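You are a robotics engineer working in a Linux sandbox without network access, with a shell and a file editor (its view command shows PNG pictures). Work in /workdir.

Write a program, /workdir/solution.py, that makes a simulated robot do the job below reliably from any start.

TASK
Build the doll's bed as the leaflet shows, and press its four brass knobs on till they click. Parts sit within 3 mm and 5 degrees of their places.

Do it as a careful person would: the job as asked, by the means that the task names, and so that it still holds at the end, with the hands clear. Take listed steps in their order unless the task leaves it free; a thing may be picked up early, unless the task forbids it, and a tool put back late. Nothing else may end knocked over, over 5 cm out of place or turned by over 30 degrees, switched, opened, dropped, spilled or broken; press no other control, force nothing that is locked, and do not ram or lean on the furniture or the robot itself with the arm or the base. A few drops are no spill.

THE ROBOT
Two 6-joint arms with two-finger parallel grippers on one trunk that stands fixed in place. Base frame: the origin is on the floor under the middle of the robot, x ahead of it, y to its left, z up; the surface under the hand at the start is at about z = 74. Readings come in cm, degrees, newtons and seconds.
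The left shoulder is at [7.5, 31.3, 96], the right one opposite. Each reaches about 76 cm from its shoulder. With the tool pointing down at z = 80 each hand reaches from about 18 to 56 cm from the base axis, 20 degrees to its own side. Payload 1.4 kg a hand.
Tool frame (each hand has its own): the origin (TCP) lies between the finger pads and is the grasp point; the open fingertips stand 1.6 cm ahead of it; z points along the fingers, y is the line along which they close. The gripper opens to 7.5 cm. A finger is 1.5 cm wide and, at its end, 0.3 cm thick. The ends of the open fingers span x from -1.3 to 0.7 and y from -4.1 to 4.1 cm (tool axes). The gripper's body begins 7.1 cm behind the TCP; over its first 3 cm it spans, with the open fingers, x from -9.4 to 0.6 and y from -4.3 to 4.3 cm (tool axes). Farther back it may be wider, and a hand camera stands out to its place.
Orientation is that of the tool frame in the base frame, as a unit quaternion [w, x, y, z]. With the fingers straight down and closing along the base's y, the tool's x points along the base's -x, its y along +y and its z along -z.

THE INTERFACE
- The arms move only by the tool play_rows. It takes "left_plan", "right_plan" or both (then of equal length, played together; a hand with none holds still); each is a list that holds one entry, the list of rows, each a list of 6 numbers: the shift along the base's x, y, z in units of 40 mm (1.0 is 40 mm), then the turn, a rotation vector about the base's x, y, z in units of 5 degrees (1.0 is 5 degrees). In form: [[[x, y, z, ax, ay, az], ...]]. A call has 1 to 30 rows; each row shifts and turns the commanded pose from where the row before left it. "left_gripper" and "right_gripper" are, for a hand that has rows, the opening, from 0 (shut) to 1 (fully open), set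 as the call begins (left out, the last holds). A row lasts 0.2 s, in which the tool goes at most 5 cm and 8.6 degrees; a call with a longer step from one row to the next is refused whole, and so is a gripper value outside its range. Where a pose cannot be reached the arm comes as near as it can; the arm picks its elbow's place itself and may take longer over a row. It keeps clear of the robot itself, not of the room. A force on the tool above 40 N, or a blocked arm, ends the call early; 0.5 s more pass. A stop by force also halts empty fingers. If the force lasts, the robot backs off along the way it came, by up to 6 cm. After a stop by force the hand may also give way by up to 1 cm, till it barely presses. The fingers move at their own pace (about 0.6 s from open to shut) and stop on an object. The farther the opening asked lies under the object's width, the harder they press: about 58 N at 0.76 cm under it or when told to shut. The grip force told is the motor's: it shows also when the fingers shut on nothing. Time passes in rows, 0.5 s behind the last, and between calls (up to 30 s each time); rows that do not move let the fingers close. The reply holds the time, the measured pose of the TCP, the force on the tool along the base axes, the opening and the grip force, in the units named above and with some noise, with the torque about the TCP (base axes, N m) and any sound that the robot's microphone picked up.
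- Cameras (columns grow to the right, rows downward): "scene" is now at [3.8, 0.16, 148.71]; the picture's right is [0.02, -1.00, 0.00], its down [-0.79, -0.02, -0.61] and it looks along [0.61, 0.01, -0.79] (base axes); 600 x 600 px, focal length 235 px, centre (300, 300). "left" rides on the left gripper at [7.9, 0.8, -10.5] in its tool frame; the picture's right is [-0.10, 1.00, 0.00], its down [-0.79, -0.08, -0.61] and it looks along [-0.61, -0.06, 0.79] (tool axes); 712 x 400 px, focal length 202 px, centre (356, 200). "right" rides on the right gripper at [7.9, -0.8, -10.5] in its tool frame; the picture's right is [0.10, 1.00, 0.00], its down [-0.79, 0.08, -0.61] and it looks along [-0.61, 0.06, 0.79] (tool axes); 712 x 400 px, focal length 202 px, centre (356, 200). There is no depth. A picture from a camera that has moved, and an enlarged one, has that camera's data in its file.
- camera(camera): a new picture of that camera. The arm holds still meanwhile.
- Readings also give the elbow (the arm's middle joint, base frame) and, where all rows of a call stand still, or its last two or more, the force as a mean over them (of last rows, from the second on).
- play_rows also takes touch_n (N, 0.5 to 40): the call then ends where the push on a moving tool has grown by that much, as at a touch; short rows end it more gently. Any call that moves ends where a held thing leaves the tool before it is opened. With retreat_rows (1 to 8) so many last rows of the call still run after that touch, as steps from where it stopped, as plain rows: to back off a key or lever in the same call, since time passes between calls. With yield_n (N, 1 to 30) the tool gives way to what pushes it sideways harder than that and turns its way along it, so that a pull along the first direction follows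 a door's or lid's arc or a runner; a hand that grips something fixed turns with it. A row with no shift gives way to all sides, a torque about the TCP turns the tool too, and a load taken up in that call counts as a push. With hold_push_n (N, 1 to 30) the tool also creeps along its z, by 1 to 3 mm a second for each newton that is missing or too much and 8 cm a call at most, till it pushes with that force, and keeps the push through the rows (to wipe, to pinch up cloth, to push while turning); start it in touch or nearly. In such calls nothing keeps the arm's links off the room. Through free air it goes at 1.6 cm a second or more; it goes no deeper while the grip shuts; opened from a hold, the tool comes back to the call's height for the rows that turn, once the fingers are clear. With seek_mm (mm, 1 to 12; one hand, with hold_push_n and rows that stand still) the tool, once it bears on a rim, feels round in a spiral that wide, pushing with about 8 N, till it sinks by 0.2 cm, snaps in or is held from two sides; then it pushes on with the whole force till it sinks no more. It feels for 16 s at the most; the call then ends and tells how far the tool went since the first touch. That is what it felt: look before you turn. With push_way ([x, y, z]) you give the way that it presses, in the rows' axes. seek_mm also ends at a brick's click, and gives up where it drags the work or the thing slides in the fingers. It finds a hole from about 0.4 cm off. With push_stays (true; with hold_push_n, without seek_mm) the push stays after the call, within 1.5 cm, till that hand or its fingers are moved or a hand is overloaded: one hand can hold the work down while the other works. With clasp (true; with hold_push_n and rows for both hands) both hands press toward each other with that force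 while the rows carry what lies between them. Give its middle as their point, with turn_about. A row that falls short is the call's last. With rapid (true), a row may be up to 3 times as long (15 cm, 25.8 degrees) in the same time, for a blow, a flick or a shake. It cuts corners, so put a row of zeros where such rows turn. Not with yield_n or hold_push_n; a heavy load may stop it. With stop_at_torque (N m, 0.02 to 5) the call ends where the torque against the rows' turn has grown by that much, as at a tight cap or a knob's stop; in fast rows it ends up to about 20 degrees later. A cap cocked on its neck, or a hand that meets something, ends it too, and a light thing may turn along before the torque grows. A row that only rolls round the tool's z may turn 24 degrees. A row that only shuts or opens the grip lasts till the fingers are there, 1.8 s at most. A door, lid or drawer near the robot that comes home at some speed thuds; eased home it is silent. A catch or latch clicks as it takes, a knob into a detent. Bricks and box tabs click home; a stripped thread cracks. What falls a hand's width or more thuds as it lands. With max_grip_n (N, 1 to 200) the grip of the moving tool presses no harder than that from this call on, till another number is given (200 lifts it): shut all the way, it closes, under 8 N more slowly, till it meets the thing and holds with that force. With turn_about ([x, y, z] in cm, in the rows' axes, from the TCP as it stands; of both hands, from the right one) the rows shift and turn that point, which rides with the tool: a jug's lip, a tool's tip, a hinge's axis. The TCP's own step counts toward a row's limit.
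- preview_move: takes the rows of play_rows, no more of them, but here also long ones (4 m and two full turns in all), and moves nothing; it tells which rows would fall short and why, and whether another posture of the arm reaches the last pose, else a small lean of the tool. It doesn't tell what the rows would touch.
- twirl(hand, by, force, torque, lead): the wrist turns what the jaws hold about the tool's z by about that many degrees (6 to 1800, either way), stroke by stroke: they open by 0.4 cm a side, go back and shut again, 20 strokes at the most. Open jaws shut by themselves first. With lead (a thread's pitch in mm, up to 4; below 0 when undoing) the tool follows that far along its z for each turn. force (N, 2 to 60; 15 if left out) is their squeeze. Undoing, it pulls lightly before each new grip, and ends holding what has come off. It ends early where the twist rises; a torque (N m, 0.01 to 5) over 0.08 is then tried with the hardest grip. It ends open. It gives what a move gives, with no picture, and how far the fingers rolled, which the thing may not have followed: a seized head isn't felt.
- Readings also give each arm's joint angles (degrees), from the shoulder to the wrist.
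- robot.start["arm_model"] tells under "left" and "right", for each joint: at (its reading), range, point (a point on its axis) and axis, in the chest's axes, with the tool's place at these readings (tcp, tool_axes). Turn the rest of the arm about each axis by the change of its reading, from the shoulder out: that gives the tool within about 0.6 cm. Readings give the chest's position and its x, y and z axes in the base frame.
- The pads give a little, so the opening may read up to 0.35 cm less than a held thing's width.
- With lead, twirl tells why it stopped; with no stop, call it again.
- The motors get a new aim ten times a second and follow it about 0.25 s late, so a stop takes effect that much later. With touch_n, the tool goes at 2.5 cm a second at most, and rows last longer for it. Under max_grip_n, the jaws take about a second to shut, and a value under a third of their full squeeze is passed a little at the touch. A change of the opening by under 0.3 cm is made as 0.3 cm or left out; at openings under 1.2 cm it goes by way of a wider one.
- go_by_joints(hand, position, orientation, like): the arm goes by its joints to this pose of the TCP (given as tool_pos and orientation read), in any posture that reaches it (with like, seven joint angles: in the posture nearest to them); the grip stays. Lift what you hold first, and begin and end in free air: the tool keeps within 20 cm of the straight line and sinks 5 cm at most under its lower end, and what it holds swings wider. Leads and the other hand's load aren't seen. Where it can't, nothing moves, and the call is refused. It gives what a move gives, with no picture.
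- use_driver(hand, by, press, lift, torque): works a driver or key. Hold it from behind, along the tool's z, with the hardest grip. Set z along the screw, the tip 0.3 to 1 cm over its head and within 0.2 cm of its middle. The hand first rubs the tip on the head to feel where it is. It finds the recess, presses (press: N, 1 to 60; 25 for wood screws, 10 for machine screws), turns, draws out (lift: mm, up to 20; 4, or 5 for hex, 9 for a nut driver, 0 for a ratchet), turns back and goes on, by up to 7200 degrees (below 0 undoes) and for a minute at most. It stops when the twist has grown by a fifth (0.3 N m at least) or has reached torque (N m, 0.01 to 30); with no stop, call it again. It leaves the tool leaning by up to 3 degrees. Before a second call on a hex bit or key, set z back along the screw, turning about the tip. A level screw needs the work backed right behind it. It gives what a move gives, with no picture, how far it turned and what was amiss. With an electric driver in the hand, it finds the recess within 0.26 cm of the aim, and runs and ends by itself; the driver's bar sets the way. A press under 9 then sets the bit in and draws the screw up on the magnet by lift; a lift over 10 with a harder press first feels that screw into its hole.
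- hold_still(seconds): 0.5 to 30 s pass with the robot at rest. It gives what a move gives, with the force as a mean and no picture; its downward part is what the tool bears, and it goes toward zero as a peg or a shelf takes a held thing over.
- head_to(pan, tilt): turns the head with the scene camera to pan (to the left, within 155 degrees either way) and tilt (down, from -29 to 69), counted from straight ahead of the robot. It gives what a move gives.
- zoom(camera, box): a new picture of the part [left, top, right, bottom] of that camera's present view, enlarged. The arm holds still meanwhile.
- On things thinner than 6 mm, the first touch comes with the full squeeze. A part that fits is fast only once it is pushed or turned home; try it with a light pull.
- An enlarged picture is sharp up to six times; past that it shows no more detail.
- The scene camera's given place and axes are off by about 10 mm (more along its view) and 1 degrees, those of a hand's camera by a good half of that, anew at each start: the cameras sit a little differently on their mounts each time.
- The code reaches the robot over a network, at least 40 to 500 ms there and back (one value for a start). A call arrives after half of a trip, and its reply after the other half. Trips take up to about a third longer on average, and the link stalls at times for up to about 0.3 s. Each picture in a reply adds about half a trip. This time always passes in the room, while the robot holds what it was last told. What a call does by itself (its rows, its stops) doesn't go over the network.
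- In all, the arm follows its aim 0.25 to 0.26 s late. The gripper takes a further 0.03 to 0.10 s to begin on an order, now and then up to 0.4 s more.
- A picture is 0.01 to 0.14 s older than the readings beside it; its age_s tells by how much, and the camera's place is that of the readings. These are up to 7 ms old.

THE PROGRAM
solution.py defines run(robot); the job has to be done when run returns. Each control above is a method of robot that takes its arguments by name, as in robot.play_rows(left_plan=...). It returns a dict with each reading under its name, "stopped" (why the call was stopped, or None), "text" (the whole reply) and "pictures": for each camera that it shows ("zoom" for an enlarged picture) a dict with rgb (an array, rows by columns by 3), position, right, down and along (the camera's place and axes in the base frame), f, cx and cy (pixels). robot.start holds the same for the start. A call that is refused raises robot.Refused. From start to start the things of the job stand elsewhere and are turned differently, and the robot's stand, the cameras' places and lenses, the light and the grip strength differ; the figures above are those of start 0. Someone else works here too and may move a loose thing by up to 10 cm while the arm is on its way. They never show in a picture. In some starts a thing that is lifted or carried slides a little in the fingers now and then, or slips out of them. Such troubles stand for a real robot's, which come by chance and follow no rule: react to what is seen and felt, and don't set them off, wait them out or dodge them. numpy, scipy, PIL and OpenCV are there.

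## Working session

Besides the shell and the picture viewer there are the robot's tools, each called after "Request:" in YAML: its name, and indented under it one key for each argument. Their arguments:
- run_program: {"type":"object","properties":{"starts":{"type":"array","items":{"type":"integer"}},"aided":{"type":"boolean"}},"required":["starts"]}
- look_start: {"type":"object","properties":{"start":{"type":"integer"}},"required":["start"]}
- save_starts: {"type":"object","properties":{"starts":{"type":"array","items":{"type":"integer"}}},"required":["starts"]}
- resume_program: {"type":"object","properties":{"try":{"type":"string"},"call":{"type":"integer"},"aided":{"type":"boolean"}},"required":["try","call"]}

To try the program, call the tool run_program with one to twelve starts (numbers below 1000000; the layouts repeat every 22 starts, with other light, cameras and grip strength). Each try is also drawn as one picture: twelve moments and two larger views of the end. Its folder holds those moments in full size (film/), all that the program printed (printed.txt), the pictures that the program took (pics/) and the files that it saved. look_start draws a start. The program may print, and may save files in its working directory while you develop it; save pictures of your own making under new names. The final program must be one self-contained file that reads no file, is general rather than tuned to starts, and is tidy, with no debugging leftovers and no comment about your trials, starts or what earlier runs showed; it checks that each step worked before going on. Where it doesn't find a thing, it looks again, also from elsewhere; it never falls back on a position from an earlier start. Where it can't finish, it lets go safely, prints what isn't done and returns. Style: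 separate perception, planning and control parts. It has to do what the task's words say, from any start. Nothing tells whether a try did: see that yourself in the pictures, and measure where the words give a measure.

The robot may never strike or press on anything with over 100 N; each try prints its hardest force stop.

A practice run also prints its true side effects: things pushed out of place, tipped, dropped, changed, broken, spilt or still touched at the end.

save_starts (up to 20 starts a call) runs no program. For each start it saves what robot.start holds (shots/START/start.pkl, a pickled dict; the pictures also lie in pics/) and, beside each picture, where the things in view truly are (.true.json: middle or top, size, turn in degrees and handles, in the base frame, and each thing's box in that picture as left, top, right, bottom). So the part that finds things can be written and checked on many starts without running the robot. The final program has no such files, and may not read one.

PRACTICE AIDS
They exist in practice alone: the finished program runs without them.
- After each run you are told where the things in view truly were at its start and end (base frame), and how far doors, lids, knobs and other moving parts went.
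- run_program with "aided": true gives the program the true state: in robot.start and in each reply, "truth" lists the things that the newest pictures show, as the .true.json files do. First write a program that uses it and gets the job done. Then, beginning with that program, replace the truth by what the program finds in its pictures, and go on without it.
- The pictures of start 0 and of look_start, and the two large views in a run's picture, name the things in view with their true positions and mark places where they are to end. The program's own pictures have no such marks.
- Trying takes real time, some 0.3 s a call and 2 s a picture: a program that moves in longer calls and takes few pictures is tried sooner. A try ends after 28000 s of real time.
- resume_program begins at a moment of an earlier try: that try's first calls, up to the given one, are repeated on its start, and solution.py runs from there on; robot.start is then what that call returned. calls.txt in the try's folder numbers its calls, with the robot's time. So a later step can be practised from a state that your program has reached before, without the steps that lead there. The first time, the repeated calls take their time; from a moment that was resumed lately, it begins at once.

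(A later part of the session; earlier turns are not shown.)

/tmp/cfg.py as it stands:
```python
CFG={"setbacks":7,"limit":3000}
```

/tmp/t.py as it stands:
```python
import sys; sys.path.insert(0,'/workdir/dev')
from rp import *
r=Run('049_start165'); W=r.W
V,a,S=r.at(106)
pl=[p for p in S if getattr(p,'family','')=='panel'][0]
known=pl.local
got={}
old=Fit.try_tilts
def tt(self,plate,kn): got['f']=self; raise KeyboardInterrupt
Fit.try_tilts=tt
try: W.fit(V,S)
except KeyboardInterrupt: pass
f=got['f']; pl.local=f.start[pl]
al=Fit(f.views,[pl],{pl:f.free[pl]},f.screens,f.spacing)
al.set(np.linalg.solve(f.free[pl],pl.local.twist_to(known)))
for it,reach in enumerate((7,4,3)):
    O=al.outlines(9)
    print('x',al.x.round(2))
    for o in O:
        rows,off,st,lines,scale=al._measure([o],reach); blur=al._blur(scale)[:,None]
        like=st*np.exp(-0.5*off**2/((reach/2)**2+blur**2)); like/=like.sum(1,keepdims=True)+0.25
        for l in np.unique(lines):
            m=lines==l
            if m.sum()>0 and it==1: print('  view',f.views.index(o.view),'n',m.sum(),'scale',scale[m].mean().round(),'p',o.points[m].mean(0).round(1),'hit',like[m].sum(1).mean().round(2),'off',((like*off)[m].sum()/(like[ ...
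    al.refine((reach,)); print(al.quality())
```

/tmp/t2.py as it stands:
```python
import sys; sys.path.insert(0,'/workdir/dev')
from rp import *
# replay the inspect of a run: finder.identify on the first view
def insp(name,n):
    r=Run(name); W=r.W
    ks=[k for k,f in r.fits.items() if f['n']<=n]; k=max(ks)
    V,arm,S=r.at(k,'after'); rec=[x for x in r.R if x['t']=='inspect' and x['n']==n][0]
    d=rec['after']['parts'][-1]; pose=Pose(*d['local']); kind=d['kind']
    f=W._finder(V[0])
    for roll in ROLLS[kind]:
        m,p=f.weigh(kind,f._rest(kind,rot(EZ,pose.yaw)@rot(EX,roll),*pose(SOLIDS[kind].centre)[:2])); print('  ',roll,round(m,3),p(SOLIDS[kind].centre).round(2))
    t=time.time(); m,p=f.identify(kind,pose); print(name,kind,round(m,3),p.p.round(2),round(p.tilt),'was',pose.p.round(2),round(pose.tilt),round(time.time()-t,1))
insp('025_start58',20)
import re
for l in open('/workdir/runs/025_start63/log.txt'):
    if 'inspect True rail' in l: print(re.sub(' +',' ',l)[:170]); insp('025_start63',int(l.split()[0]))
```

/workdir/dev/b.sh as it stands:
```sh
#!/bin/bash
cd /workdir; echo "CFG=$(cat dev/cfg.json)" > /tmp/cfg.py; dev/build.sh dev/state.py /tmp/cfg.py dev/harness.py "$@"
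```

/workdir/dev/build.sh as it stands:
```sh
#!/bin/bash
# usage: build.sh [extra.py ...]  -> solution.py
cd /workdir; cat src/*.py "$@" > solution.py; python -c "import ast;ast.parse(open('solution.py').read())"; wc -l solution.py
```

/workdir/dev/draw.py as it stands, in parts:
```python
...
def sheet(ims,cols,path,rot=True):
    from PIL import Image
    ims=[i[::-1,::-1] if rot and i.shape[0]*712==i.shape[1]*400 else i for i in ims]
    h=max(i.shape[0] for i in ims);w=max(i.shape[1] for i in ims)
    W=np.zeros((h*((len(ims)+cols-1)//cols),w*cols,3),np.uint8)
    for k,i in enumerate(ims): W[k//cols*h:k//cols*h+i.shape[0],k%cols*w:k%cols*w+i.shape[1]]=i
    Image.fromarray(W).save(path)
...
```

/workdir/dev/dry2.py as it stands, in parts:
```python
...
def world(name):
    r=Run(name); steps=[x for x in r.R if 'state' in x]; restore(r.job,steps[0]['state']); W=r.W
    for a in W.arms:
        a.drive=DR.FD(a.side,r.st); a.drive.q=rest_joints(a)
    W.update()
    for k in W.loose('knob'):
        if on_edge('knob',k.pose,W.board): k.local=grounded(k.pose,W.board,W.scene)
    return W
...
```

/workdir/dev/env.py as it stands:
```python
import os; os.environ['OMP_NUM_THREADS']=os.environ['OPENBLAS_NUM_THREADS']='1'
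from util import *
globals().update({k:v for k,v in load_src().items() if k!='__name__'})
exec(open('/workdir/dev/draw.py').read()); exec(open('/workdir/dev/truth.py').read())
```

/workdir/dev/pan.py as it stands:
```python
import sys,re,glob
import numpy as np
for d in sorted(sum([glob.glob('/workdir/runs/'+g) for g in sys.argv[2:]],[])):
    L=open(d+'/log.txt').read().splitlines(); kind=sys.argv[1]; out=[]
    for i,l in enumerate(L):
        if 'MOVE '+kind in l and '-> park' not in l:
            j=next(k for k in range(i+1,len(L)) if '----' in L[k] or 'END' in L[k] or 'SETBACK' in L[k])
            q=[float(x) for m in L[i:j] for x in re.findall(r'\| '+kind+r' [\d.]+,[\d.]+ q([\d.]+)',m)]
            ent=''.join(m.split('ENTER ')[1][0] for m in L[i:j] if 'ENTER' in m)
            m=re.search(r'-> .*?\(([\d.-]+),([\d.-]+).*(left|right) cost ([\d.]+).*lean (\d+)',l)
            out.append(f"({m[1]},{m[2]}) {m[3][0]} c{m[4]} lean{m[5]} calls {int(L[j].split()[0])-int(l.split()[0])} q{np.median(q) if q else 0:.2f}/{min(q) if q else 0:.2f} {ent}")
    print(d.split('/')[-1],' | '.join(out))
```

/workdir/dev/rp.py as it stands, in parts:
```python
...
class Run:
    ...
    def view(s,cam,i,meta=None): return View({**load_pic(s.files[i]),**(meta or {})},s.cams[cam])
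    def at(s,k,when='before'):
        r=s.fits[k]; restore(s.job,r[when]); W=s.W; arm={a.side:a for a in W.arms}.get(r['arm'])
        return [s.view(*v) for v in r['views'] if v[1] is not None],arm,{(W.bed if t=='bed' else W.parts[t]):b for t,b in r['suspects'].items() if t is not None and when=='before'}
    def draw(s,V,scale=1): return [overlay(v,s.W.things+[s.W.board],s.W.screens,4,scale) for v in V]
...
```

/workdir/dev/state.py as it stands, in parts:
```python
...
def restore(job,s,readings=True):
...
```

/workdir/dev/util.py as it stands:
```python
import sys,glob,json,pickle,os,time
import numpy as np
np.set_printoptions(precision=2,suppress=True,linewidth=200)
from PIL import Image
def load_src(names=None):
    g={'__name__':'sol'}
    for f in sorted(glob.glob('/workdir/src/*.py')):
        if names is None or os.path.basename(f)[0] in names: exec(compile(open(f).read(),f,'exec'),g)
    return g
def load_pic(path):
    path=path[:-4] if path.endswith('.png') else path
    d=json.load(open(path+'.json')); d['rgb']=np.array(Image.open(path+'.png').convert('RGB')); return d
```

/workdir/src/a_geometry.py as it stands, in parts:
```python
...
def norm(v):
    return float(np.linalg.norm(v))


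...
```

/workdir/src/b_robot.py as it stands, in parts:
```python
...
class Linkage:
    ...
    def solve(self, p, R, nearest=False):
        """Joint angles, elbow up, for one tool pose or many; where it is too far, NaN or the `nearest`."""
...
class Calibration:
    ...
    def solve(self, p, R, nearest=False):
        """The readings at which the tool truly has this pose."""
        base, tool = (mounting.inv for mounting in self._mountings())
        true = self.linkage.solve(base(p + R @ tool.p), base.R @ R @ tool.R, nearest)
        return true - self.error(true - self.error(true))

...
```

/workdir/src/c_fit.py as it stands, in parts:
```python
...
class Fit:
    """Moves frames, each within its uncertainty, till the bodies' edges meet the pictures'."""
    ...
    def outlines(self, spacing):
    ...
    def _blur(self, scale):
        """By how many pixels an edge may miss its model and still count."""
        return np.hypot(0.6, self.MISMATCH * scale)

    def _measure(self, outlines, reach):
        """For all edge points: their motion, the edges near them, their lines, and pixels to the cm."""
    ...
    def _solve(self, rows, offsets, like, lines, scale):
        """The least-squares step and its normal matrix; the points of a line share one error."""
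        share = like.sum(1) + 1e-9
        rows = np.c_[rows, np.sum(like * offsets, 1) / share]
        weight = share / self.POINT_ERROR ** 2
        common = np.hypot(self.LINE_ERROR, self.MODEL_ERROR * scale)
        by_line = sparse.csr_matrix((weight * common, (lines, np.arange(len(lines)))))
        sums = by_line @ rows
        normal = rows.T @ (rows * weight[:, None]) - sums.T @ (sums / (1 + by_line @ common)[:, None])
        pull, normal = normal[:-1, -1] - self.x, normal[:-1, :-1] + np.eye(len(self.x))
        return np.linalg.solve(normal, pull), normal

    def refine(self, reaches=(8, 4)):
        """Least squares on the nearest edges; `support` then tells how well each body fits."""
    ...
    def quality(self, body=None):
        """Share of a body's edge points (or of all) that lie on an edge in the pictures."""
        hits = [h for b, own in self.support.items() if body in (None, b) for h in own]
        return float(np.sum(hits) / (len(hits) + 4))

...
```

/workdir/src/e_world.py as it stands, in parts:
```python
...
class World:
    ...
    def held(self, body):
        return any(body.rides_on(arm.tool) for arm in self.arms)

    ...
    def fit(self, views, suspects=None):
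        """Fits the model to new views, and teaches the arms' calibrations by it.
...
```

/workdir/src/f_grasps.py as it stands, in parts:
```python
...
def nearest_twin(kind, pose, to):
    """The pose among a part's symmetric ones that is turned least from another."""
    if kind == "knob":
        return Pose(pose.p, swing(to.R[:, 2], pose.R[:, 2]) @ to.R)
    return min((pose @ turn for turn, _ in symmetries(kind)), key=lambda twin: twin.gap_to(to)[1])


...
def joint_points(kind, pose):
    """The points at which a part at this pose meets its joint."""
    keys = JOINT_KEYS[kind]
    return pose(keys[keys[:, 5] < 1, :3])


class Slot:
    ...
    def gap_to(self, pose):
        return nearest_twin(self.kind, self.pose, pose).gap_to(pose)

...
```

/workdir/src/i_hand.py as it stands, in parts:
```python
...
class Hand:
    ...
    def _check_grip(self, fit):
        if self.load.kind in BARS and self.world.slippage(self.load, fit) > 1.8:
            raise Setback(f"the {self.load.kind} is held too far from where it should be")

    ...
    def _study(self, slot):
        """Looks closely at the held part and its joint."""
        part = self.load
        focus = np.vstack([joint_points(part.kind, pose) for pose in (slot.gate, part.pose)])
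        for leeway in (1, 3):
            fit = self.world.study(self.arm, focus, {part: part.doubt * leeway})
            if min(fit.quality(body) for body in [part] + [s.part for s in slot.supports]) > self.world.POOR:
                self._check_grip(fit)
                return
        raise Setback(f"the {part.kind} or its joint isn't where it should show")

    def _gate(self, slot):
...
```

```bash
cd /workdir && python - <<'E'
s=open('/tmp/t.py').read()
s=s[:s.index('for it,reach')]+'''
al.refine((7,)); reach=4
O=al.outlines(9); rows,off,st,lines,scale=al._measure(O,reach); blur=al._blur(scale)[:,None]; step=np.zeros(6)
P=np.vstack([o.points for o in O]); vi=np.concatenate([[f.views.index(o.view)]*len(o.points) for o in O])
for width in np.geomspace(reach/2,reach/8,6):
    miss=off-(rows@step)[:,None]; like=st*np.exp(-0.5*miss**2/(width**2+blur**2)); like/=like.sum(1,keepdims=True)+0.25
    step,normal=al._solve(rows,off,like,lines,scale); print(step.round(2),np.linalg.eigvalsh(normal).round(1))
    if width==2:
        for l in np.unique(lines):
            keep=(lines!=l); lk=like*keep[:,None]; s2,_=al._solve(rows,off,lk,lines,scale)
            if norm(s2-step)>0.1: m=~keep; print('   without',vi[m][0],m.sum(),P[m].mean(0).round(1),s2.round(2))
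print(np.abs(rows).max(0), len(rows))
'''
open('/tmp/t2.py','w').write(s)
E
python /tmp/t2.py
```

```text
[ 0.02  0.19 -0.03  0.06 -0.02 -0.16] [  90.2 1011.3 1249.3 1572.8 1926.6 5289.5]
   without 3 40 [-7.9 -0.3  4.5] [ 0.01 -0.06 -0.01  0.   -0.01 -0.06]
[ 0.02  0.71 -0.07  0.14 -0.06 -0.47] [  88.1  997.  1148.6 1508.  1908.5 5249.9]
[ 0.02  1.86 -0.15  0.13 -0.15 -1.33] [  85.4  953.1 1017.5 1434.6 1886.3 5184.1]
[ 0.02  2.11 -0.16  0.24 -0.17 -1.51] [  63.3  801.6  947.2 1045.1 1849.  4906. ]
[ 0.01  2.06 -0.14  0.42 -0.16 -1.4 ] [  57.4  606.   814.5  958.9 1811.7 4649.7]
[ 0.01  2.44 -0.16  0.69 -0.19 -1.54] [  69.4  536.9  859.2 1049.5 1787.8 4560.4]
[ 7.99  7.03  7.83  9.57 13.51 21.12] 410
```

```bash
cd /workdir && cat > dev/pt.py <<'E'
# replay panel fits with another point error: pt.py RUNGLOB k...
import sys; sys.path.insert(0,'/workdir/dev')
from rp import *
import env
def solver(K):
    def _solve(self, rows, offsets, like, lines, scale):
        share = like.sum(1) + 1e-9
        rows = np.c_[rows, np.sum(like * offsets, 1) / share]
        weight = share / np.hypot(self.POINT_ERROR, K*scale) ** 2
        common = np.hypot(self.LINE_ERROR, self.MODEL_ERROR * scale)
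        by_line = sparse.csr_matrix((weight * common, (lines, np.arange(len(lines)))))
        sums = by_line @ rows
        normal = rows.T @ (rows * weight[:, None]) - sums.T @ (sums / (1 + by_line @ common)[:, None])
        pull, normal = normal[:-1, -1] - self.x, normal[:-1, :-1] + np.eye(len(self.x))
        return np.linalg.solve(normal, pull), normal
    return _solve
if __name__=='__main__':
    r=Run(sys.argv[1]); W=r.W
    for k in map(int,sys.argv[2].split(',')):
        o=f'{k}'
        for K in map(float,sys.argv[3:]):
            Fit._solve=solver(K)
            V,a,S=r.at(k); pl=[p for p in S if p is not W.bed][0]; known=pl.local
            f=W.fit(V,S); g=known.gap_to(pl.local); o+=f' | K{K} q{f.quality():.2f} {f.quality(pl):.2f} {g[0]:.2f},{g[1]:.1f}'
        print(o)
E
python dev/pt.py 049_start165 104,105,106,110,111,115,116 0 0.01 0.02 0.035
```

```text
104 | K0.0 q0.86 0.87 0.03,0.2 | K0.01 q0.86 0.87 0.03,0.2 | K0.02 q0.86 0.87 0.02,0.3 | K0.035 q0.86 0.88 0.03,0.3
105 | K0.0 q0.86 0.87 0.04,0.2 | K0.01 q0.87 0.87 0.04,0.2 | K0.02 q0.87 0.87 0.03,0.2 | K0.035 q0.87 0.87 0.03,0.2
106 | K0.0 q0.81 0.57 0.16,2.2 | K0.01 q0.86 0.86 0.04,0.3 | K0.02 q0.87 0.87 0.04,0.2 | K0.035 q0.87 0.88 0.04,0.2
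110 | K0.0 q0.87 0.86 0.03,0.1 | K0.01 q0.87 0.88 0.03,0.1 | K0.02 q0.87 0.88 0.03,0.2 | K0.035 q0.87 0.89 0.03,0.2
111 | K0.0 q0.82 0.62 0.19,2.4 | K0.01 q0.85 0.85 0.02,0.2 | K0.02 q0.86 0.86 0.04,0.2 | K0.035 q0.86 0.87 0.04,0.3
115 | K0.0 q0.82 0.62 0.33,3.0 | K0.01 q0.86 0.86 0.02,0.2 | K0.02 q0.87 0.87 0.03,0.2 | K0.035 q0.87 0.88 0.04,0.2
116 | K0.0 q0.83 0.70 0.33,4.0 | K0.01 q0.84 0.73 0.29,3.3 | K0.02 q0.86 0.84 0.32,3.0 | K0.035 q0.87 0.88 0.33,3.0
```

```bash
cd /workdir && cat > dev/pt2.py <<'E'
import sys; sys.path.insert(0,'/workdir/dev')
from pt import *
rng=np.random.default_rng(0); out=[]
for name in sys.argv[2:]:
    r=Run(name); W=r.W; by=collections.defaultdict(list)
    for k,x in r.fits.items():
        t=[t for t in x['suspects'] if t not in('bed',None)]
        if len(x['views'])>=3 and len(t)==1:
            restore(r.job,x['before']); p=W.parts[t[0]]
            if W.held(p): by[p.family].append(k)
    for fam,ks in by.items():
        for k in rng.choice(ks,min(len(ks),3 if fam in('knob','panel') else 2),replace=False):
            res=[]
            for K in (0,0.02,0.035):
                Fit._solve=solver(K)
                V,a,S=r.at(k); pl=[p for p in S if p is not W.bed][0]; known=pl.local
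                f=W.fit(V,S); slot=[s for s in r.job.planner.slots if s.part is None][0]
                g=nearest_twin(pl.kind,slot.gate,pl.pose); off=((joint_points(pl.kind,pl.pose)-joint_points(pl.kind,g))@g.R) if slot.kind==pl.kind else np.zeros((1,3))
                res.append((f.quality(),f.quality(pl),*known.gap_to(pl.local),off))
            out.append((name,k,fam,res))
pickle.dump(out,open(sys.argv[1],'wb'))
E
(python dev/pt2.py /tmp/a.pkl 049_start154 049_start156 049_start158 049_start162 049_start165 & python dev/pt2.py /tmp/b.pkl 049_start155 049_start157 049_start163 049_start174 049_start182; wait); python - <<'E'
import pickle,numpy as np
o=pickle.load(open('/tmp/a.pkl','rb'))+pickle.load(open('/tmp/b.pkl','rb'))
np.set_printoptions(precision=3,suppress=True,linewidth=200)
for fam in sorted({x[2] for x in o}):
    L=[x[3] for x in o if x[2]==fam]; print(fam,len(L))
    for i,K in enumerate((0,.02,.035)):
        a=np.array([l[i][:4] for l in L]); d=np.vstack([l[i][4]-l[0][4] for l in L])
        print('  ',K,'mean',a.mean(0),'minq',a[:,1].min().round(2),'d mean',d.mean(0),'rms',np.sqrt((d**2).mean(0)),'max',np.abs(d).max(0))
E
```

```text
Traceback (most recent call last):
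  File "/workdir/dev/pt2.py", line 17, in <module>
    f=W.fit(V,S); slot=[s for s in r.job.planner.slots if s.part is None][0]
                       ~~~~~~~~~~~~~~~~~~~~~~~~~~~~~~~~~~~~~~~~~~~~~~~~~~^^^
IndexError: list index out of range
Traceback (most recent call last):
  File "<stdin>", line 2, in <module>
FileNotFoundError: [Errno 2] No such file or directory: '/tmp/a.pkl'
```

```bash
cd /workdir && sed -i 's/slot=\[s for s in r.job.planner.slots if s.part is None\]\[0\]/slot=([s for s in r.job.planner.slots if s.part is None]+r.job.planner.slots)[0]/' dev/pt2.py; (python dev/pt2.py /tmp/a.pkl 049_start154 049_start156 049_start158 & python dev/pt2.py /tmp/c.pkl 049_start162 049_start165; wait); cat > /tmp/s.py <<'E'
import pickle,numpy as np
o=sum((pickle.load(open(f'/tmp/{n}.pkl','rb')) for n in 'abc'),[])
np.set_printoptions(precision=3,suppress=True,linewidth=200)
for fam in sorted({x[2] for x in o}):
    L=[x[3] for x in o if x[2]==fam]; print(fam,len(L))
    for i,K in enumerate((0,.02,.035)):
        a=np.array([l[i][:4] for l in L]); d=np.vstack([l[i][4]-l[0][4] for l in L])
        print('  ',K,'mean',a.mean(0),'minq',a[:,1].min().round(2),'d mean',d.mean(0),'rms',np.sqrt((d**2).mean(0)),'max',np.abs(d).max(0))
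E
python /tmp/s.py
```

```text
end 20
   0 mean [0.859 0.847 0.056 0.143] minq 0.81 d mean [0. 0. 0.] rms [0. 0. 0.] max [0. 0. 0.]
   0.02 mean [0.859 0.847 0.048 0.161] minq 0.81 d mean [-0.008 -0.003  0.002] rms [0.029 0.015 0.015] max [0.114 0.075 0.074]
   0.035 mean [0.86  0.849 0.045 0.152] minq 0.81 d mean [-0.008 -0.002  0.001] rms [0.029 0.015 0.015] max [0.11  0.073 0.069]
knob 30
   0 mean [0.886 0.895 0.058 2.09 ] minq 0.85 d mean [0. 0. 0.] rms [0. 0. 0.] max [0. 0. 0.]
   0.02 mean [0.886 0.895 0.06  2.015] minq 0.84 d mean [-0.001 -0.001  0.004] rms [0.013 0.007 0.013] max [0.049 0.017 0.031]
   0.035 mean [0.886 0.895 0.063 1.674] minq 0.84 d mean [-0.006 -0.003  0.002] rms [0.019 0.011 0.02 ] max [0.059 0.028 0.041]
panel 30
   0 mean [0.866 0.819 0.054 0.527] minq 0.51 d mean [0. 0. 0.] rms [0. 0. 0.] max [0. 0. 0.]
   0.02 mean [0.866 0.821 0.054 0.501] minq 0.53 d mean [ 0.002  0.001 -0.   ] rms [0.005 0.009 0.005] max [0.015 0.032 0.011]
   0.035 mean [0.867 0.821 0.054 0.499] minq 0.53 d mean [ 0.005  0.002 -0.   ] rms [0.008 0.014 0.009] max [0.023 0.048 0.021]
rail 20
   0 mean [0.844 0.88  0.102 0.563] minq 0.86 d mean [0. 0. 0.] rms [0. 0. 0.] max [0. 0. 0.]
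   0.02 mean [0.845 0.881 0.099 0.535] minq 0.86 d mean [ 0.001 -0.004  0.002] rms [0.005 0.01  0.01 ] max [0.017 0.035 0.038]
   0.035 mean [0.846 0.88  0.099 0.533] minq 0.87 d mean [ 0.002 -0.006  0.006] rms [0.011 0.015 0.019] max [0.034 0.047 0.076]
slat 20
   0 mean [0.862 0.908 0.048 0.415] minq 0.88 d mean [0. 0. 0.] rms [0. 0. 0.] max [0. 0. 0.]
   0.02 mean [0.863 0.908 0.048 0.382] minq 0.89 d mean [ 0.001 -0.003 -0.003] rms [0.007 0.008 0.006] max [0.032 0.027 0.03 ]
   0.035 mean [0.865 0.909 0.048 0.38 ] minq 0.88 d mean [ 0.001 -0.005 -0.004] rms [0.012 0.012 0.009] max [0.051 0.042 0.041]
```

```bash
cd /workdir && python - <<'E'
import sys; sys.path.insert(0,'dev'); from ed import *
sub(F,"        weight = share / self.POINT_ERROR ** 2\n","        weight = share / np.hypot(self.POINT_ERROR, self.MODEL_ERROR * scale) ** 2\n")
import pickle,numpy as np
o=sum((pickle.load(open(f'/tmp/{n}.pkl','rb')) for n in 'abc'),[])
for x in o:
    if x[2]=='panel' and x[3][1][1]<0.78: print(x[0],x[1],np.round(x[3][0][:4],2),np.round(x[3][1][:4],2))
E
bash dev/b.sh; python dev/pan.py 'tall panel' '049_*'; python dev/pan.py 'short panel' '049_*'
```

```text
049_start157 140 [0.83 0.51 0.09 2.29] [0.83 0.53 0.1  2.2 ]
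049_start182 120 [0.86 0.76 0.11 0.86] [0.86 0.75 0.11 0.83]
3477 solution.py
049_start154 (40.99,10.11) r c1.4 lean52 calls 65 q0.91/0.91 T
049_start155 (45.88,8.90) r c2.0 lean62 calls 52 q0.85/0.85 T
049_start156 (46.35,5.43) r c1.4 lean42 calls 65 q0.86/0.84 T
049_start157 (45.21,13.19) r c1.9 lean62 calls 92 q0.85/0.84 T
049_start158 (41.04,1.40) r c1.1 lean42 calls 50 q0.86/0.85 T
049_start159 (39.49,18.78) l c3.9 lean72 calls 42 q0.90/0.79 T
049_start162 (40.99,15.34) r c2.8 lean72 calls 45 q0.87/0.87 T
049_start163 (46.48,15.22) r c2.4 lean72 calls 47 q0.89/0.88 T
049_start165 (41.39,13.91) r c2.0 lean62 calls 8 q0.00/0.00  | (41.37,13.73) r c1.9 lean62 calls 105 q0.85/0.57  | (41.37,13.72) r c1.8 lean62 calls 186 q0.83/0.57 T
049_start167 (41.67,-2.50) r c0.9 lean30 calls 51 q0.84/0.83 T
049_start174 (41.45,9.43) r c1.4 lean52 calls 55 q0.88/0.87 T
049_start182 (40.83,15.08) r c2.0 lean62 calls 42 q0.87/0.86 T
049_start154 (41.27,-17.00) r c0.2 lean15 calls 38 q0.84/0.83 T
049_start155 (45.88,-18.50) r c0.5 lean15 calls 75 q0.81/0.75 T
049_start156 (46.46,-21.86) r c0.5 lean15 calls 41 q0.81/0.80 T
049_start157 (46.03,-13.84) r c0.5 lean15 calls 101 q0.53/0.46 FT
049_start158 (40.39,-25.69) r c0.3 lean15 calls 49 q0.84/0.82 T
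049_start159 (39.39,-8.46) r c0.4 lean15 calls 43 q0.84/0.82 T
049_start162 (41.20,-12.01) r c0.6 lean15 calls 47 q0.82/0.80 T
049_start163 (46.76,-11.92) r c0.6 lean15 calls 55 q0.80/0.79 T
049_start165 (41.20,-13.33) r c0.4 lean15 calls 49 q0.82/0.80 T
049_start167 (41.82,-29.72) r c0.4 lean15 calls 52 q0.85/0.83 T
049_start174 (42.00,-17.61) r c0.2 lean15 calls 59 q0.83/0.82 T
049_start182 (41.55,-11.90) r c0.3 lean15 calls 44 q0.81/0.76 T
```

```bash
cd /workdir && awk '/MOVE short panel/{f=1} f{print} /CONFIRM True short panel/{if(f)exit}' runs/049_start157/log.txt | grep -v " mv " | cut -c1-230 | sed -E 's/ +/ /g' | grep -v steer | head -70; python dev/rp.py 049_start157 140
```

```text
 790 1356.2 MOVE short panel (52.68,-25.19,75.50 y0.4 t0.0) -> short panel (46.03,-13.84,82.35 y1.6 t0.0) right cost 0.5 rough False lean 15
 792 1363.7 FIT#132 v1 q0.83 | tool 0.25,0.2 0.1s
 792 1363.7 inspect True short panel (52.52,-25.31,75.50 y0.0 t0.0) moved 0.20,0 
 792 1363.7 room 3.40 1.40
 794 1368.2 grip 0.00 -> 0.53
 797 1374.8 anchor r [-0.01 -0. 0. 0. -0.01 -0.07]
 797 1374.8 lookout [-13.37 40.58 64.33 20.24 66.25 79.78]
 799 1381.0 FIT#133 v1 q0.75 | tool 0.13,0.2 0.2s
 803 1381.0 FIT#134 v4 q0.83 | bed 0.27,0.4 | short panel 0.63,3.9 q0.46/376 (44.90,-14.09,90.51 y0.5 t5.2) | tool 0.36,0.4 | tool 0.15,0.1 | T(45.15,13.16,74.90 y1.7 t0.0) S[ 0.01 -0.07] -0.1 4.0s
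 803 1381.0 study off [-1.13 -0.32 2.35 -1.06 -0.01 3.75] 
 808 1389.9 FIT#135 v4 q0.83 | bed 0.02,0.0 | short panel 0.45,1.5 q0.52/392 (45.94,-13.95,87.79 y1.6 t0.3) | tool 0.04,0.1 | tool 0.06,0.2 | T(45.17,13.15,74.90 y1.8 t0.0) S[-0.03 -0.08] -0.1 POOR ['knob(39.80,-32.65,76.00 y-
 808 1389.9 study off [-0.03 -0.04 0.32 -0.03 -0.03 0.33] 
 816 1402.5 FIT#136 v4 q0.83 | bed 0.05,0.1 | short panel 0.24,0.9 q0.52/372 (46.31,-13.92,87.81 y1.5 t1.1) | tool 0.03,0.0 | tool 0.07,0.2 | T(45.17,13.18,74.90 y1.8 t0.0) S[-0.02 -0.07] -0.1 POOR ['knob(39.80,-32.65,76.00 y-
 816 1402.5 study off [ 0.32 -0.09 0.5 0.33 -0.02 0.2 ] 
 822 1411.9 FIT#137 v4 q0.83 | bed 0.01,0.1 | short panel 0.09,1.4 q0.53/385 (45.98,-13.83,87.84 y2.4 t1.2) | tool 0.02,0.0 | tool 0.07,0.1 | T(45.16,13.16,74.90 y1.8 t0.0) S[-0.03 -0.08] -0.1 POOR ['knob(39.80,-32.65,76.00 y-
 822 1411.9 study off [ 0.01 0.19 0.51 0.01 -0.03 0.24] 
 829 1422.8 FIT#138 v4 q0.83 | bed 0.04,0.1 | short panel 0.08,0.6 q0.52/389 (45.98,-13.91,87.83 y1.7 t0.4) | tool 0.03,0.1 | tool 0.02,0.1 | T(45.17,13.17,74.90 y1.8 t0.0) S[-0.04 -0.09] -0.1 POOR ['knob(39.80,-32.65,76.00 y-
 829 1422.8 study off [ 0.01 -0. 0.4 0.01 -0.02 0.35] 
 833 1436.1 dip 0.31
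 837 1436.1 FIT#139 v4 q0.84 | bed 0.03,0.1 | short panel 0.05,0.3 q0.54/386 (46.13,-13.89,87.41 y1.6 t0.1) | tool 0.02,0.1 | tool 0.06,0.1 | T(45.17,13.17,74.90 y1.8 t0.0) S[-0.03 -0.08] -0.1 POOR ['knob(39.80,-32.65,76.00 y
 837 1436.1 study off [ 0.16 -0. -0.06 0.16 0. -0.05] 
 839 1445.8 dip -0.00
 843 1445.8 FIT#140 v4 q0.83 | bed 0.02,0.1 | short panel 0.09,2.3 q0.51/396 (46.14,-13.80,87.83 y0.9 t1.9) | tool 0.06,0.0 | tool 0.03,0.1 | T(45.16,13.17,74.90 y1.8 t0.0) S[-0.04 -0.08] -0.1 POOR ['knob(39.80,-32.65,76.00 y
 843 1445.8 study off [ 0.17 -0.01 0.23 0.18 0.19 0.52] 
 843 1445.8 ENTER False
 850 1456.8 FIT#141 v4 q0.83 | bed 0.01,0.1 | short panel 0.09,0.6 q0.52/387 (46.01,-13.76,87.80 y1.7 t1.1) | tool 0.01,0.0 | tool 0.08,0.2 | T(45.17,13.15,74.90 y1.8 t0.0) S[-0.03 -0.08] -0.2 POOR ['knob(39.80,-32.65,76.00 y-
 850 1456.8 study off [0.04 0.18 0.2 0.04 0.15 0.49] 
 855 1465.0 FIT#142 v4 q0.83 | bed 0.03,0.1 | short panel 0.05,1.2 q0.52/384 (46.05,-13.86,87.88 y2.4 t1.4) | tool 0.01,0.0 | tool 0.03,0.1 | T(45.18,13.15,74.90 y1.8 t0.0) S[-0.02 -0.08] -0.1 POOR ['knob(39.80,-32.65,76.00 y-
 855 1465.0 study off [ 0.06 0.16 0.29 0.07 -0.04 0.55] 
 860 1473.1 FIT#143 v4 q0.87 | bed 0.03,0.1 | short panel 2.18,17.1 q0.85/443 (44.58,-13.90,88.01 y2.8 t17.8) | tool 0.01,0.0 | tool 0.03,0.0 | T(45.17,13.15,74.90 y1.7 t0.0) S[ 0. -0.06] -0.2 POOR ['knob(39.80,-32.65,76.00 y
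 861 1480.5 anchor r [0. 0. 0. 0. 0. 0.]
 865 1480.5 FIT#144 v4 q0.87 | bed 0.02,0.1 | short panel 0.01,0.0 q0.84/443 (44.58,-13.91,88.03 y2.8 t17.9) | tool 0.02,0.0 | tool 0.01,0.0 | T(45.17,13.15,74.90 y1.7 t0.0) S[ 0.03 -0.06] -0.1 4.3s
 865 1480.5 study off [-1.8 0.19 -1.82 -1.05 -0.12 2.95] 
 870 1489.6 FIT#145 v4 q0.88 | bed 0.04,0.0 | short panel 0.02,0.1 q0.84/467 (45.82,-14.08,88.19 y1.3 t0.5) | tool 0.05,0.1 | tool 0.06,0.1 | T(45.21,13.16,74.90 y1.8 t0.0) S[-0.03 -0.08] -0.1 4.0s
 870 1489.6 study off [-0.2 -0.22 0.66 -0.2 -0.12 0.79] 
 878 1501.8 FIT#146 v4 q0.88 | bed 0.02,0.0 | short panel 0.03,0.2 q0.84/469 (46.06,-13.90,87.90 y1.4 t0.5) | tool 0.02,0.0 | tool 0.03,0.1 | T(45.21,13.16,74.90 y1.7 t0.0) S[-0.02 -0.07] -0.1 3.8s
 878 1501.8 study off [ 0.05 -0.02 0.37 0.05 0.03 0.51] 
 879 1509.6 dip -0.20
 883 1509.6 FIT#147 v4 q0.88 | bed 0.01,0.0 | short panel 0.01,0.2 q0.85/433 (45.89,-14.00,86.80 y1.6 t2.0) | tool 0.01,0.0 | tool 0.06,0.1 | T(45.21,13.14,74.90 y1.7 t0.0) S[-0.02 -0.07] -0.0 4.2s
 883 1509.6 study off [-0.14 -0.1 -0.9 -0.13 -0.06 -0.41] 
 883 1509.6 ENTER True
 885 1520.2 room 3.38 1.40
 886 1521.6 grip 3.38 -> 3.38
 891 1523.8 FIT#148 v4 q0.88 | bed 0.05,0.0 | short panel 0.07,0.3 q0.90/493 (45.98,-13.85,82.40 y1.7 t0.3) | tool 0.05,0.0 | tool 0.03,0.1 | T(45.22,13.19,74.90 y1.7 t0.0) S[-0.03 -0.08] -0.1 2.6s
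 891 1523.8 CONFIRM True short panel (45.98,-13.85,82.40 y1.7 t0.3) slot (46.01,-13.88,82.35 y1.6 t0.0) 
```

View /tmp/l.png

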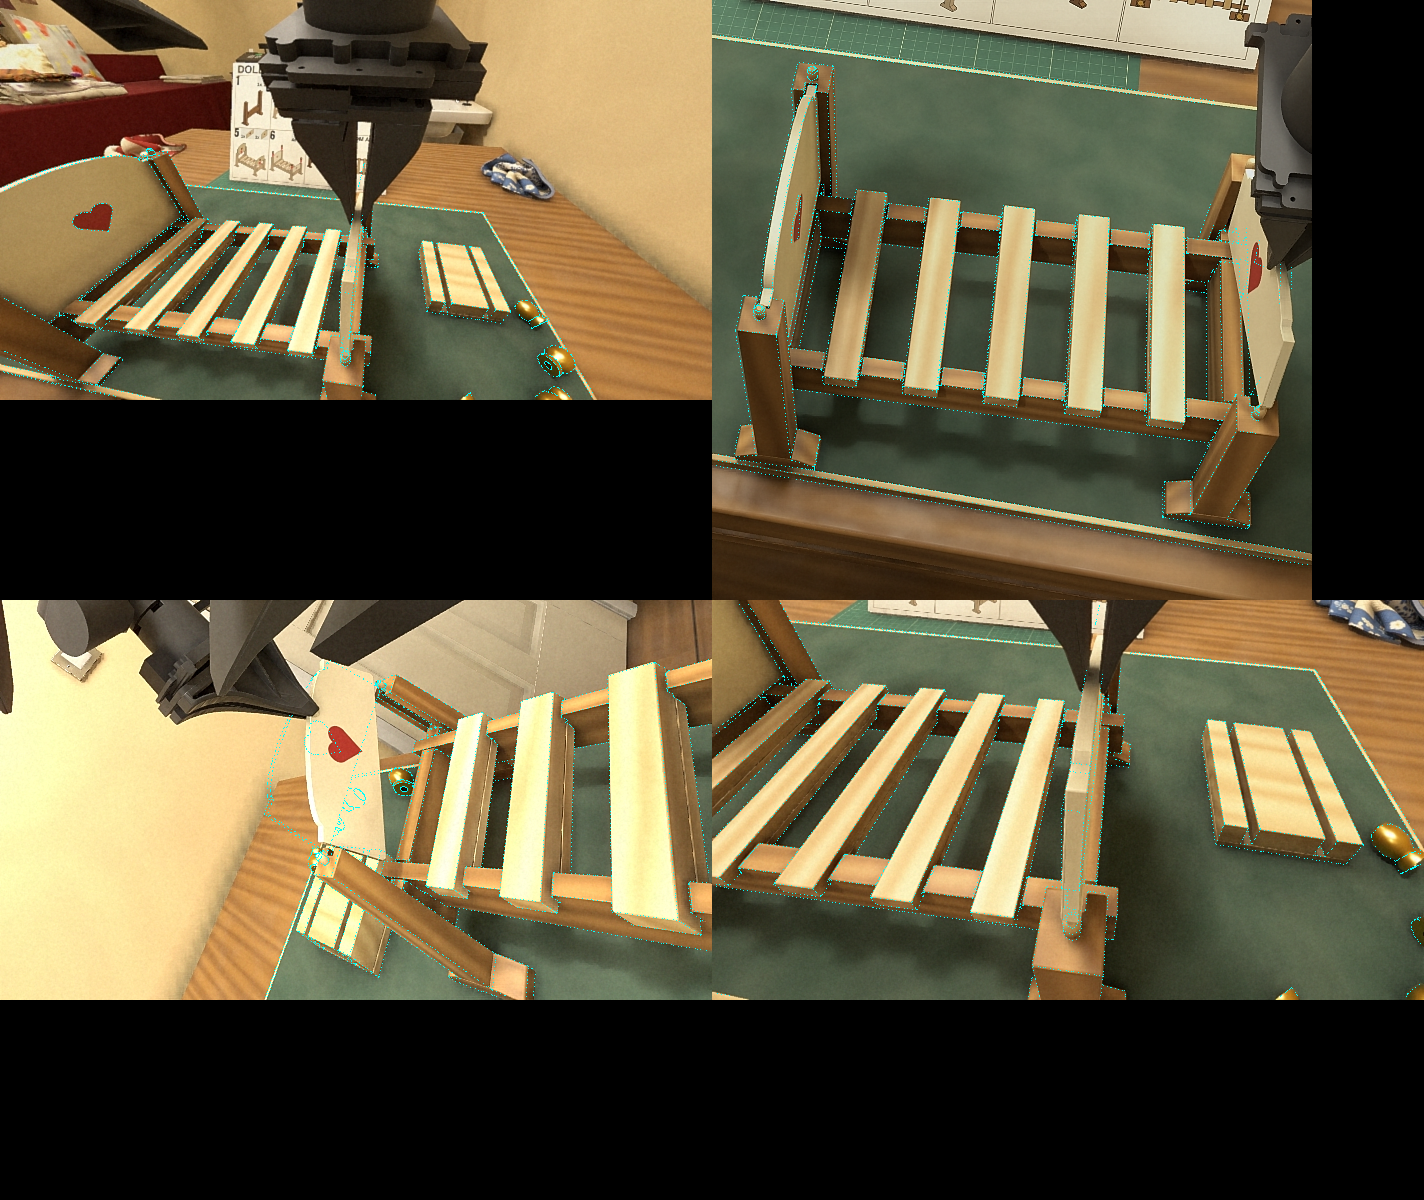

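```bash
cd /workdir && cat > /tmp/t.py <<'E'
import sys; sys.path.insert(0,'/workdir/dev')
from rp import *
r=Run('049_start157'); W=r.W
for k in (134,135,136,138,140):
    V,a,S=r.at(k); pl=[p for p in S if p is not W.bed][0]; o=str(k)
    for lee in (1,3,3):
        known=pl.local; f=W.fit(V,{**S,pl:pl.doubt*lee}); g=known.gap_to(pl.local); o+=f' | {lee} q{f.quality(pl):.2f} {g[0]:.2f},{g[1]:.1f}'
    print(o)
E
python /tmp/t.py
```

```text
134 | 1 q0.46 0.64,4.0 | 3 q0.82 1.89,9.8 | 3 q0.82 0.00,0.0
135 | 1 q0.53 0.44,1.3 | 3 q0.86 1.95,15.7 | 3 q0.86 0.00,0.0
136 | 1 q0.51 0.26,1.5 | 3 q0.85 2.19,16.9 | 3 q0.85 0.00,0.0
138 | 1 q0.52 0.09,0.5 | 3 q0.87 2.03,16.4 | 3 q0.87 0.00,0.0
140 | 1 q0.53 0.10,2.2 | 3 q0.84 2.20,17.6 | 3 q0.84 0.00,0.0
```

```bash
cd /workdir && python - <<'E'
import sys; sys.path.insert(0,'dev'); from ed import *
sub(H,'''                self._check_grip(fit)
                return
''','''                self._check_grip(fit)
                if leeway > 1 or fit.quality(part) > self.world.FAIR:
                    return
''')
E
bash dev/b.sh; awk '$1>=17 && $1<=200' runs/049_start162/log.txt | grep -v " mv " | cut -c1-200 | sed -E 's/ +/ /g' | awk '$1>=79 && $1<=195' | head -120
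```

```text
3478 solution.py
 79 169.1 ---- fill tall end
 79 169.1 MOVE knob (28.81,-21.95,75.10 y105.9 t87.5) -> park (35.10,-54.84,76.20 y-39.9 t90.0) right cost 7.2 rough False lean 13
 83 182.6 FIT#18 v1 q0.84 | tool 0.30,0.5 0.2s
 84 182.6 inspect True knob (28.85,-21.78,75.10 y99.3 t89.6) moved 0.17,7 
 84 182.6 room 3.40 -0.33
 84 182.6 ---- fill tall end
 84 182.6 MOVE slat (53.51,17.55,75.35 y73.6 t88.8) -> park (57.37,16.34,75.90 y-62.5 t37.0) left cost 6.1 rough False lean 30
 87 194.2 FIT#19 v1 q0.94 | tool 0.11,0.4 0.0s
 88 194.2 inspect True slat (52.87,16.97,74.82 y73.5 t1.4) moved 1.01,87 
 88 194.2 ---- fill tall end
 88 194.2 MOVE slat (52.87,16.97,74.82 y73.5 t1.4) -> park (59.07,19.91,75.10 y-20.6 t0.0) left cost 5.9 rough False lean 30
 90 196.6 FIT#20 v1 q0.93 | tool 0.08,0.2 0.1s
 90 196.6 inspect True slat (52.04,14.21,74.90 y73.5 t0.0) moved 2.89,1 
 90 196.6 ---- fill tall end
 90 196.6 MOVE slat (52.04,14.21,74.90 y73.5 t0.0) -> park (58.25,17.17,75.10 y-53.8 t0.0) left cost 4.9 rough False lean 30
 93 207.4 FIT#21 v1 q0.79 | tool 0.07,0.1 0.2s
 93 207.4 inspect True slat (50.45,15.85,74.90 y73.3 t0.0) moved 2.29,0 
 93 207.4 ---- fill tall end
 93 207.4 MOVE slat (50.45,15.85,74.90 y73.3 t0.0) -> park (57.46,17.60,75.10 y-63.0 t0.0) left cost 4.7 rough False lean 30
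 95 210.0 FIT#22 v1 q0.80 | tool 0.18,0.2 POOR ['slat(30.52,-53.37,75.42 y90.0 t89.1)q0.29/15'] 0.2s
 95 210.0 inspect True slat (50.48,15.92,74.90 y73.4 t0.0) moved 0.07,0 
 95 210.0 room 4.80 1.40
 96 213.0 steer [-0.4 0.4 0.6 -0.1 0.3 0. -0.3 0.4 0.5]
 97 214.6 grip 0.00 -> 1.92
 99 216.7 FIT#23 v1 q0.82 | slat 0.11,0.7 q0.89/64 (50.32,15.97,79.70 y-106.0 t0.6) | tool 0.07,0.2 POOR ['short panel(47.57,-51.68,75.50 y-0.4 t0.0)q0.27/14', 'slat(30.52,-53.37,75.42 y90.0 t89.
 101 220.2 FIT#24 v1 q0.82 | slat 0.01,0.2 q0.90/64 (57.62,17.54,80.15 y-63.4 t0.0) | tool 0.13,0.2 POOR ['slat(30.52,-53.37,75.42 y90.0 t89.1)q0.15/22'] 0.4s
 102 222.9 steer [-0.3 0.4 -1.1 -0.1 0.1 -0. -0.3 0.4 -1. ]
 103 224.2 steered 1 [-0.3 0.3 -0.9 -0.1 0.1 -0. -0.3 0.3 -1. ]
 103 224.2 room 4.77 1.40
 104 225.3 grip 4.77 -> 4.80
 105 227.4 ---- fill tall end
 105 227.4 MOVE knob (28.88,-21.87,75.10 y102.7 t89.6) -> park (56.34,0.67,76.20 y9.3 t90.0) left cost 36.1 rough True lean 25
 108 237.9 anchor l [-0.08 -0.01 0.02 -0.17 -0.01 0.05]
 109 237.9 FIT#25 v1 q0.79 | tool 0.13,0.5 0.1s
 110 237.9 inspect True knob (28.84,-21.82,75.10 y98.8 t90.1) moved 0.06,4 
 110 237.9 room 4.10 0.18
 111 240.8 steer [-1.8 0.4 -1.3 -0.6 0.1 -0. -1.7 0.4 -1.3]
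 112 242.1 steered 1 [-0.9 -0.1 -0.4 -0.5 -0. -0. -0.8 -0.1 -0.4]
 113 243.8 steer [-0.3 -0.1 0.6 -0. -0.1 0. -0.3 -0.1 0.6]
 114 245.6 steer [0.3 0.7 0.8 0.1 0.3 0. 0.3 0.7 0.8]
 115 246.7 grip 0.00 -> 2.12
 119 257.3 FIT#26 v1 q0.82 | knob 0.43,16.5 q0.85/80 (56.66,-0.10,80.79 y10.9 t94.1) | tool 0.31,0.2 POOR ['slat(30.52,-53.37,75.42 y90.0 t89.1)q0.22/34'] 0.4s
 119 257.3 SURVEY
 123 257.3 FIT#27 v1 q0.81 | bed 0.00,0.0 POOR ['slat(30.52,-53.37,75.42 y90.0 t89.1)q0.31/90'] 0.3s
 123 257.3 FORGET slat (30.52,-53.37,75.42 y90.0 t89.1)
 124 265.5 steer [-0.1 0.3 -1.7 0. 0.1 -0. -0. 0.3 -1.6]
 126 268.2 steered 2 [-0.3 0.5 -1. 0. 0.2 -0. -0.3 0.5 -1. ]
 126 268.2 room 3.07 -0.06
 127 269.3 grip 3.07 -> 3.12
 128 271.6 ---- fill tall end
 128 271.6 MOVE tall end (55.51,-7.08,74.90 y-0.3 t0.0) -> tall end (40.96,15.11,74.90 y-0.5 t0.0) right cost 2.6 rough False lean 30
 131 283.1 FIT#28 v1 q0.79 | tool 0.13,0.5 0.1s
 131 283.1 inspect True tall end (55.49,-6.97,74.90 y-0.8 t0.0) moved 0.11,0 
 131 283.1 room 5.00 1.40
 132 285.8 steer [-0.1 -0. 0.9 0.1 -0.1 0. -0.1 -0. 1. ]
 133 287.1 steered 1 [ 0.3 -0.2 0.8 0.2 -0.1 0. 0.4 -0.2 0.8]
 134 288.1 grip 0.00 -> 2.16
 139 294.6 FIT#29 v3 q0.87 | bed 0.00,0.0 | tall end 0.11,0.5 q0.85/1085 (40.13,14.54,75.98 y-0.7 t1.8) | tool 0.14,0.1 0.6s
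 139 294.6 study off [-0.83 -0.6 0.93 -0.82 -0.56 1.23] 
 143 297.4 FIT#30 v3 q0.87 | bed 0.00,0.0 | tall end 0.02,0.0 q0.86/1067 (40.26,14.46,75.28 y-0.3 t1.4) | tool 0.05,0.1 0.5s
 143 297.4 study off [-0.7 -0.65 0.28 -0.7 -0.67 0.49] 
 143 297.4 steer [ 2.5 9.2 5.2 0.1 3.1 0.1 2.7 10.6 3.4]
 146 302.5 steered 3 [ 0.8 -0.6 2.2 0. -0.1 0. 0.9 0.3 1.7]
 146 302.5 steer [ 0.4 -3. -2.8 0. -0.8 -0. 0.4 -2.7 -3.3]
 148 305.0 steered 2 [0.1 0.5 1.1 0. 0.2 0. 0.1 0.9 0.6]
 151 305.0 FIT#31 v3 q0.86 | bed 0.00,0.0 | tall end 0.02,0.1 q0.85/1072 (40.91,15.10,75.10 y-0.2 t0.2) | tool 0.06,0.1 0.6s
 151 305.0 study off [-0.05 0.02 0.19 -0.05 -0.04 0.22] 
 151 305.0 room 5.00 1.40
 152 307.4 grip 5.00 -> 4.96
 156 309.5 FIT#32 v3 q0.84 | bed 0.01,0.0 | tall end 0.03,0.2 q0.82/1251 (40.95,15.15,74.90 y-0.2 t0.0) | tool 0.10,0.3 0.6s
 156 309.5 CONFIRM True tall end (40.95,15.15,74.90 y-0.2 t0.0) slot (40.96,15.11,74.90 y-0.5 t0.0) 
 156 309.5 ---- fill short end
 156 309.5 MOVE knob (55.85,0.32,76.00 y-170.3 t90.0) -> park (32.29,-52.60,76.20 y-151.3 t90.0) right cost 6.6 rough False lean 15
 159 321.2 anchor r [-0. 0.04 -0.4 0.09 0.01 -0.06]
 160 321.2 FIT#33 v1 q0.84 | tool 0.16,0.4 0.1s
 161 321.2 inspect True knob (55.93,0.68,76.00 y-169.5 t81.5) moved 0.37,9 
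 161 321.2 room 3.10 0.45
 162 324.1 steer [ 0.1 -0.3 1.1 0.1 -0. 0. 0.1 -0.3 1. ]
 163 326.1 steer [ 0.6 1.3 -0.8 0.1 0.5 -0. 0.6 1.3 -0.8]
 164 327.3 steered 1 [-0.2 -0.5 -0.6 -0. -0.1 -0. -0.2 -0.6 -0.7]
 165 329.3 steer [-0.3 -3.5 2.9 0. -1.1 0.1 -0.2 -3.5 2.7]
 171 337.1 steered 6 [-1.3 -3.7 3.1 -0.1 -1.2 0.1 -0.8 -3.7 2.8]
 172 339.2 SETBACK something keeps the fingers from the knob
 172 339.2 ---- take_stock
 173 345.4 SURVEY
 177 345.4 FIT#34 v1 q0.82 | bed 0.01,0.0 | T(40.96,15.14,74.90 y-0.2 t0.0) 0.4s
 177 345.4 found ['slat(33.02,27.46,74.48 y62.1 t6.7)']
 177 345.4 ---- fill short end
 177 345.4 MOVE knob (55.93,0.68,76.00 y-169.5 t81.5) -> park (31.89,-50.02,76.20 y132.1 t90.0) right cost 7.6 rough False lean 27
 179 354.7 FIT#35 v1 q0.87 | tool 0.10,0.2 0.1s
 180 354.7 inspect True knob (56.98,1.09,76.00 y-170.7 t91.9) moved 1.12,10 
 180 354.7 room 3.40 0.60
 181 357.5 steer [ 1.8 3.5 -5.6 0.4 1.1 -0.1 1.7 3.5 -5.3]
 183 360.1 steered 2 [-0.6 0.4 1. -0.2 0.3 0. -0.5 0.4 0.9]
 184 362.1 steer [-1.1 -0.1 -0.2 -0.3 -0. -0. -1.1 -0.1 -0.2]
 185 363.7 steer [-1. -1.2 1.1 -0.3 -0.3 0. -0.9 -1.2 1. ]
 191 371.6 steered 6 [-2.1 -2.8 2.5 -1. -0.6 0. -1.8 -2.8 2.1]
 192 373.7 SETBACK something keeps the fingers from the knob
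 192 373.7 ---- take_stock
 194 380.9 anchor r [ 0.2 0.05 -0.03 -0. 0.12 0.06]
 194 380.9 SURVEY
```

```bash
cd /workdir && cat > /tmp/t.py <<'E'
import sys; sys.path.insert(0,'/workdir/dev')
from rp import *
r=Run('049_start162'); W=r.W; ims=[]
for x in r.R:
    if x['t']=='inspect' and x['n'] in (161,180):
        restore(r.job,x['after']); 
        for i in (x['pics']-2,x['pics']-1): ims+=r.draw([r.view('right',i)])
sheet(ims,2,'/tmp/l.png')
E
python /tmp/t.py; awk '$1>=159 && $1<=172' runs/049_start162/log.txt | cut -c1-200 | sed -E 's/ +/ /g'
```

```text
 159 321.2 anchor r [-0. 0.04 -0.4 0.09 0.01 -0.06]
 160 321.2 FIT#33 v1 q0.84 | tool 0.16,0.4 0.1s
 161 321.2 inspect True knob (55.93,0.68,76.00 y-169.5 t81.5) moved 0.37,9 
 161 321.2 room 3.10 0.45
 162 324.1 mv r 4 d [-0.97 1.46 3.99 -7.38 -8.61 1. ] e [-0.07 -0.55 0.74 -0.49 -0.08 0.01]
 162 324.1 steer [ 0.1 -0.3 1.1 0.1 -0. 0. 0.1 -0.3 1. ]
 163 326.1 mv r 4 d [ 0.09 2.12 0.41 -2.22 0.09 0.01] e [ 0.05 -0.14 0.63 -0.23 0.29 0.03]
 163 326.1 steer [ 0.6 1.3 -0.8 0.1 0.5 -0. 0.6 1.3 -0.8]
 164 327.3 mv r 1 d [ 0. 0. 0. -0.55 -0.27 0.16] e [-0.02 0.05 -0.06 -0.19 -0.04 0.14]
 164 327.3 steered 1 [-0.2 -0.5 -0.6 -0. -0.1 -0. -0.2 -0.6 -0.7]
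 165 329.3 mv r 3 d [-0.01 1.47 0.03 -1.01 0.03 -0.32] e [-0.2 -0.43 -0.32 -0.19 -0.11 -0.28]
 165 329.3 steer [-0.3 -3.5 2.9 0. -1.1 0.1 -0.2 -3.5 2.7]
 166 330.6 mv r 1 d [ 0. 0.69 0. 0. -0.49 -1.07] e [-0.04 -0.4 -0.1 -0. -0.02 -0.13]
 167 331.9 mv r 1 d [ 0. 0.44 0. 0. 0. -0.76] e [ 0.01 -0.29 -0.27 0.1 -0.08 -0.14]
 168 333.1 mv r 1 d [ 0. 0.43 0. 0. 0. -0.46] e [-0.02 -0.34 -0.23 0.07 -0.02 0.34]
 169 334.4 mv r 1 d [ 0. 0.46 0. 0. 0. -0.89] e [ 0.02 -0.41 -0.09 -0.06 0.03 0.29]
 170 335.7 mv r 1 d [0. 0.39 0. 0.5 0. 0.6 ] e [-0.01 -0.4 0.02 -0.42 -0.03 0. ]
 171 337.1 mv r 1 d [0. 0.4 0. 0.48 0. 0.41] e [-0.05 -0.44 -0.41 -0.16 -0.01 -0.06]
 171 337.1 steered 6 [-1.3 -3.7 3.1 -0.1 -1.2 0.1 -0.8 -3.7 2.8]
 172 339.2 mv r 5 d [-0.06 -4.03 -3.81 7.81 -0.02 -0.05] e [ 0.03 0.48 -1.08 0.27 -0.02 -0.3 ]
 172 339.2 SETBACK something keeps the fingers from the knob
 172 339.2 ---- take_stock
```

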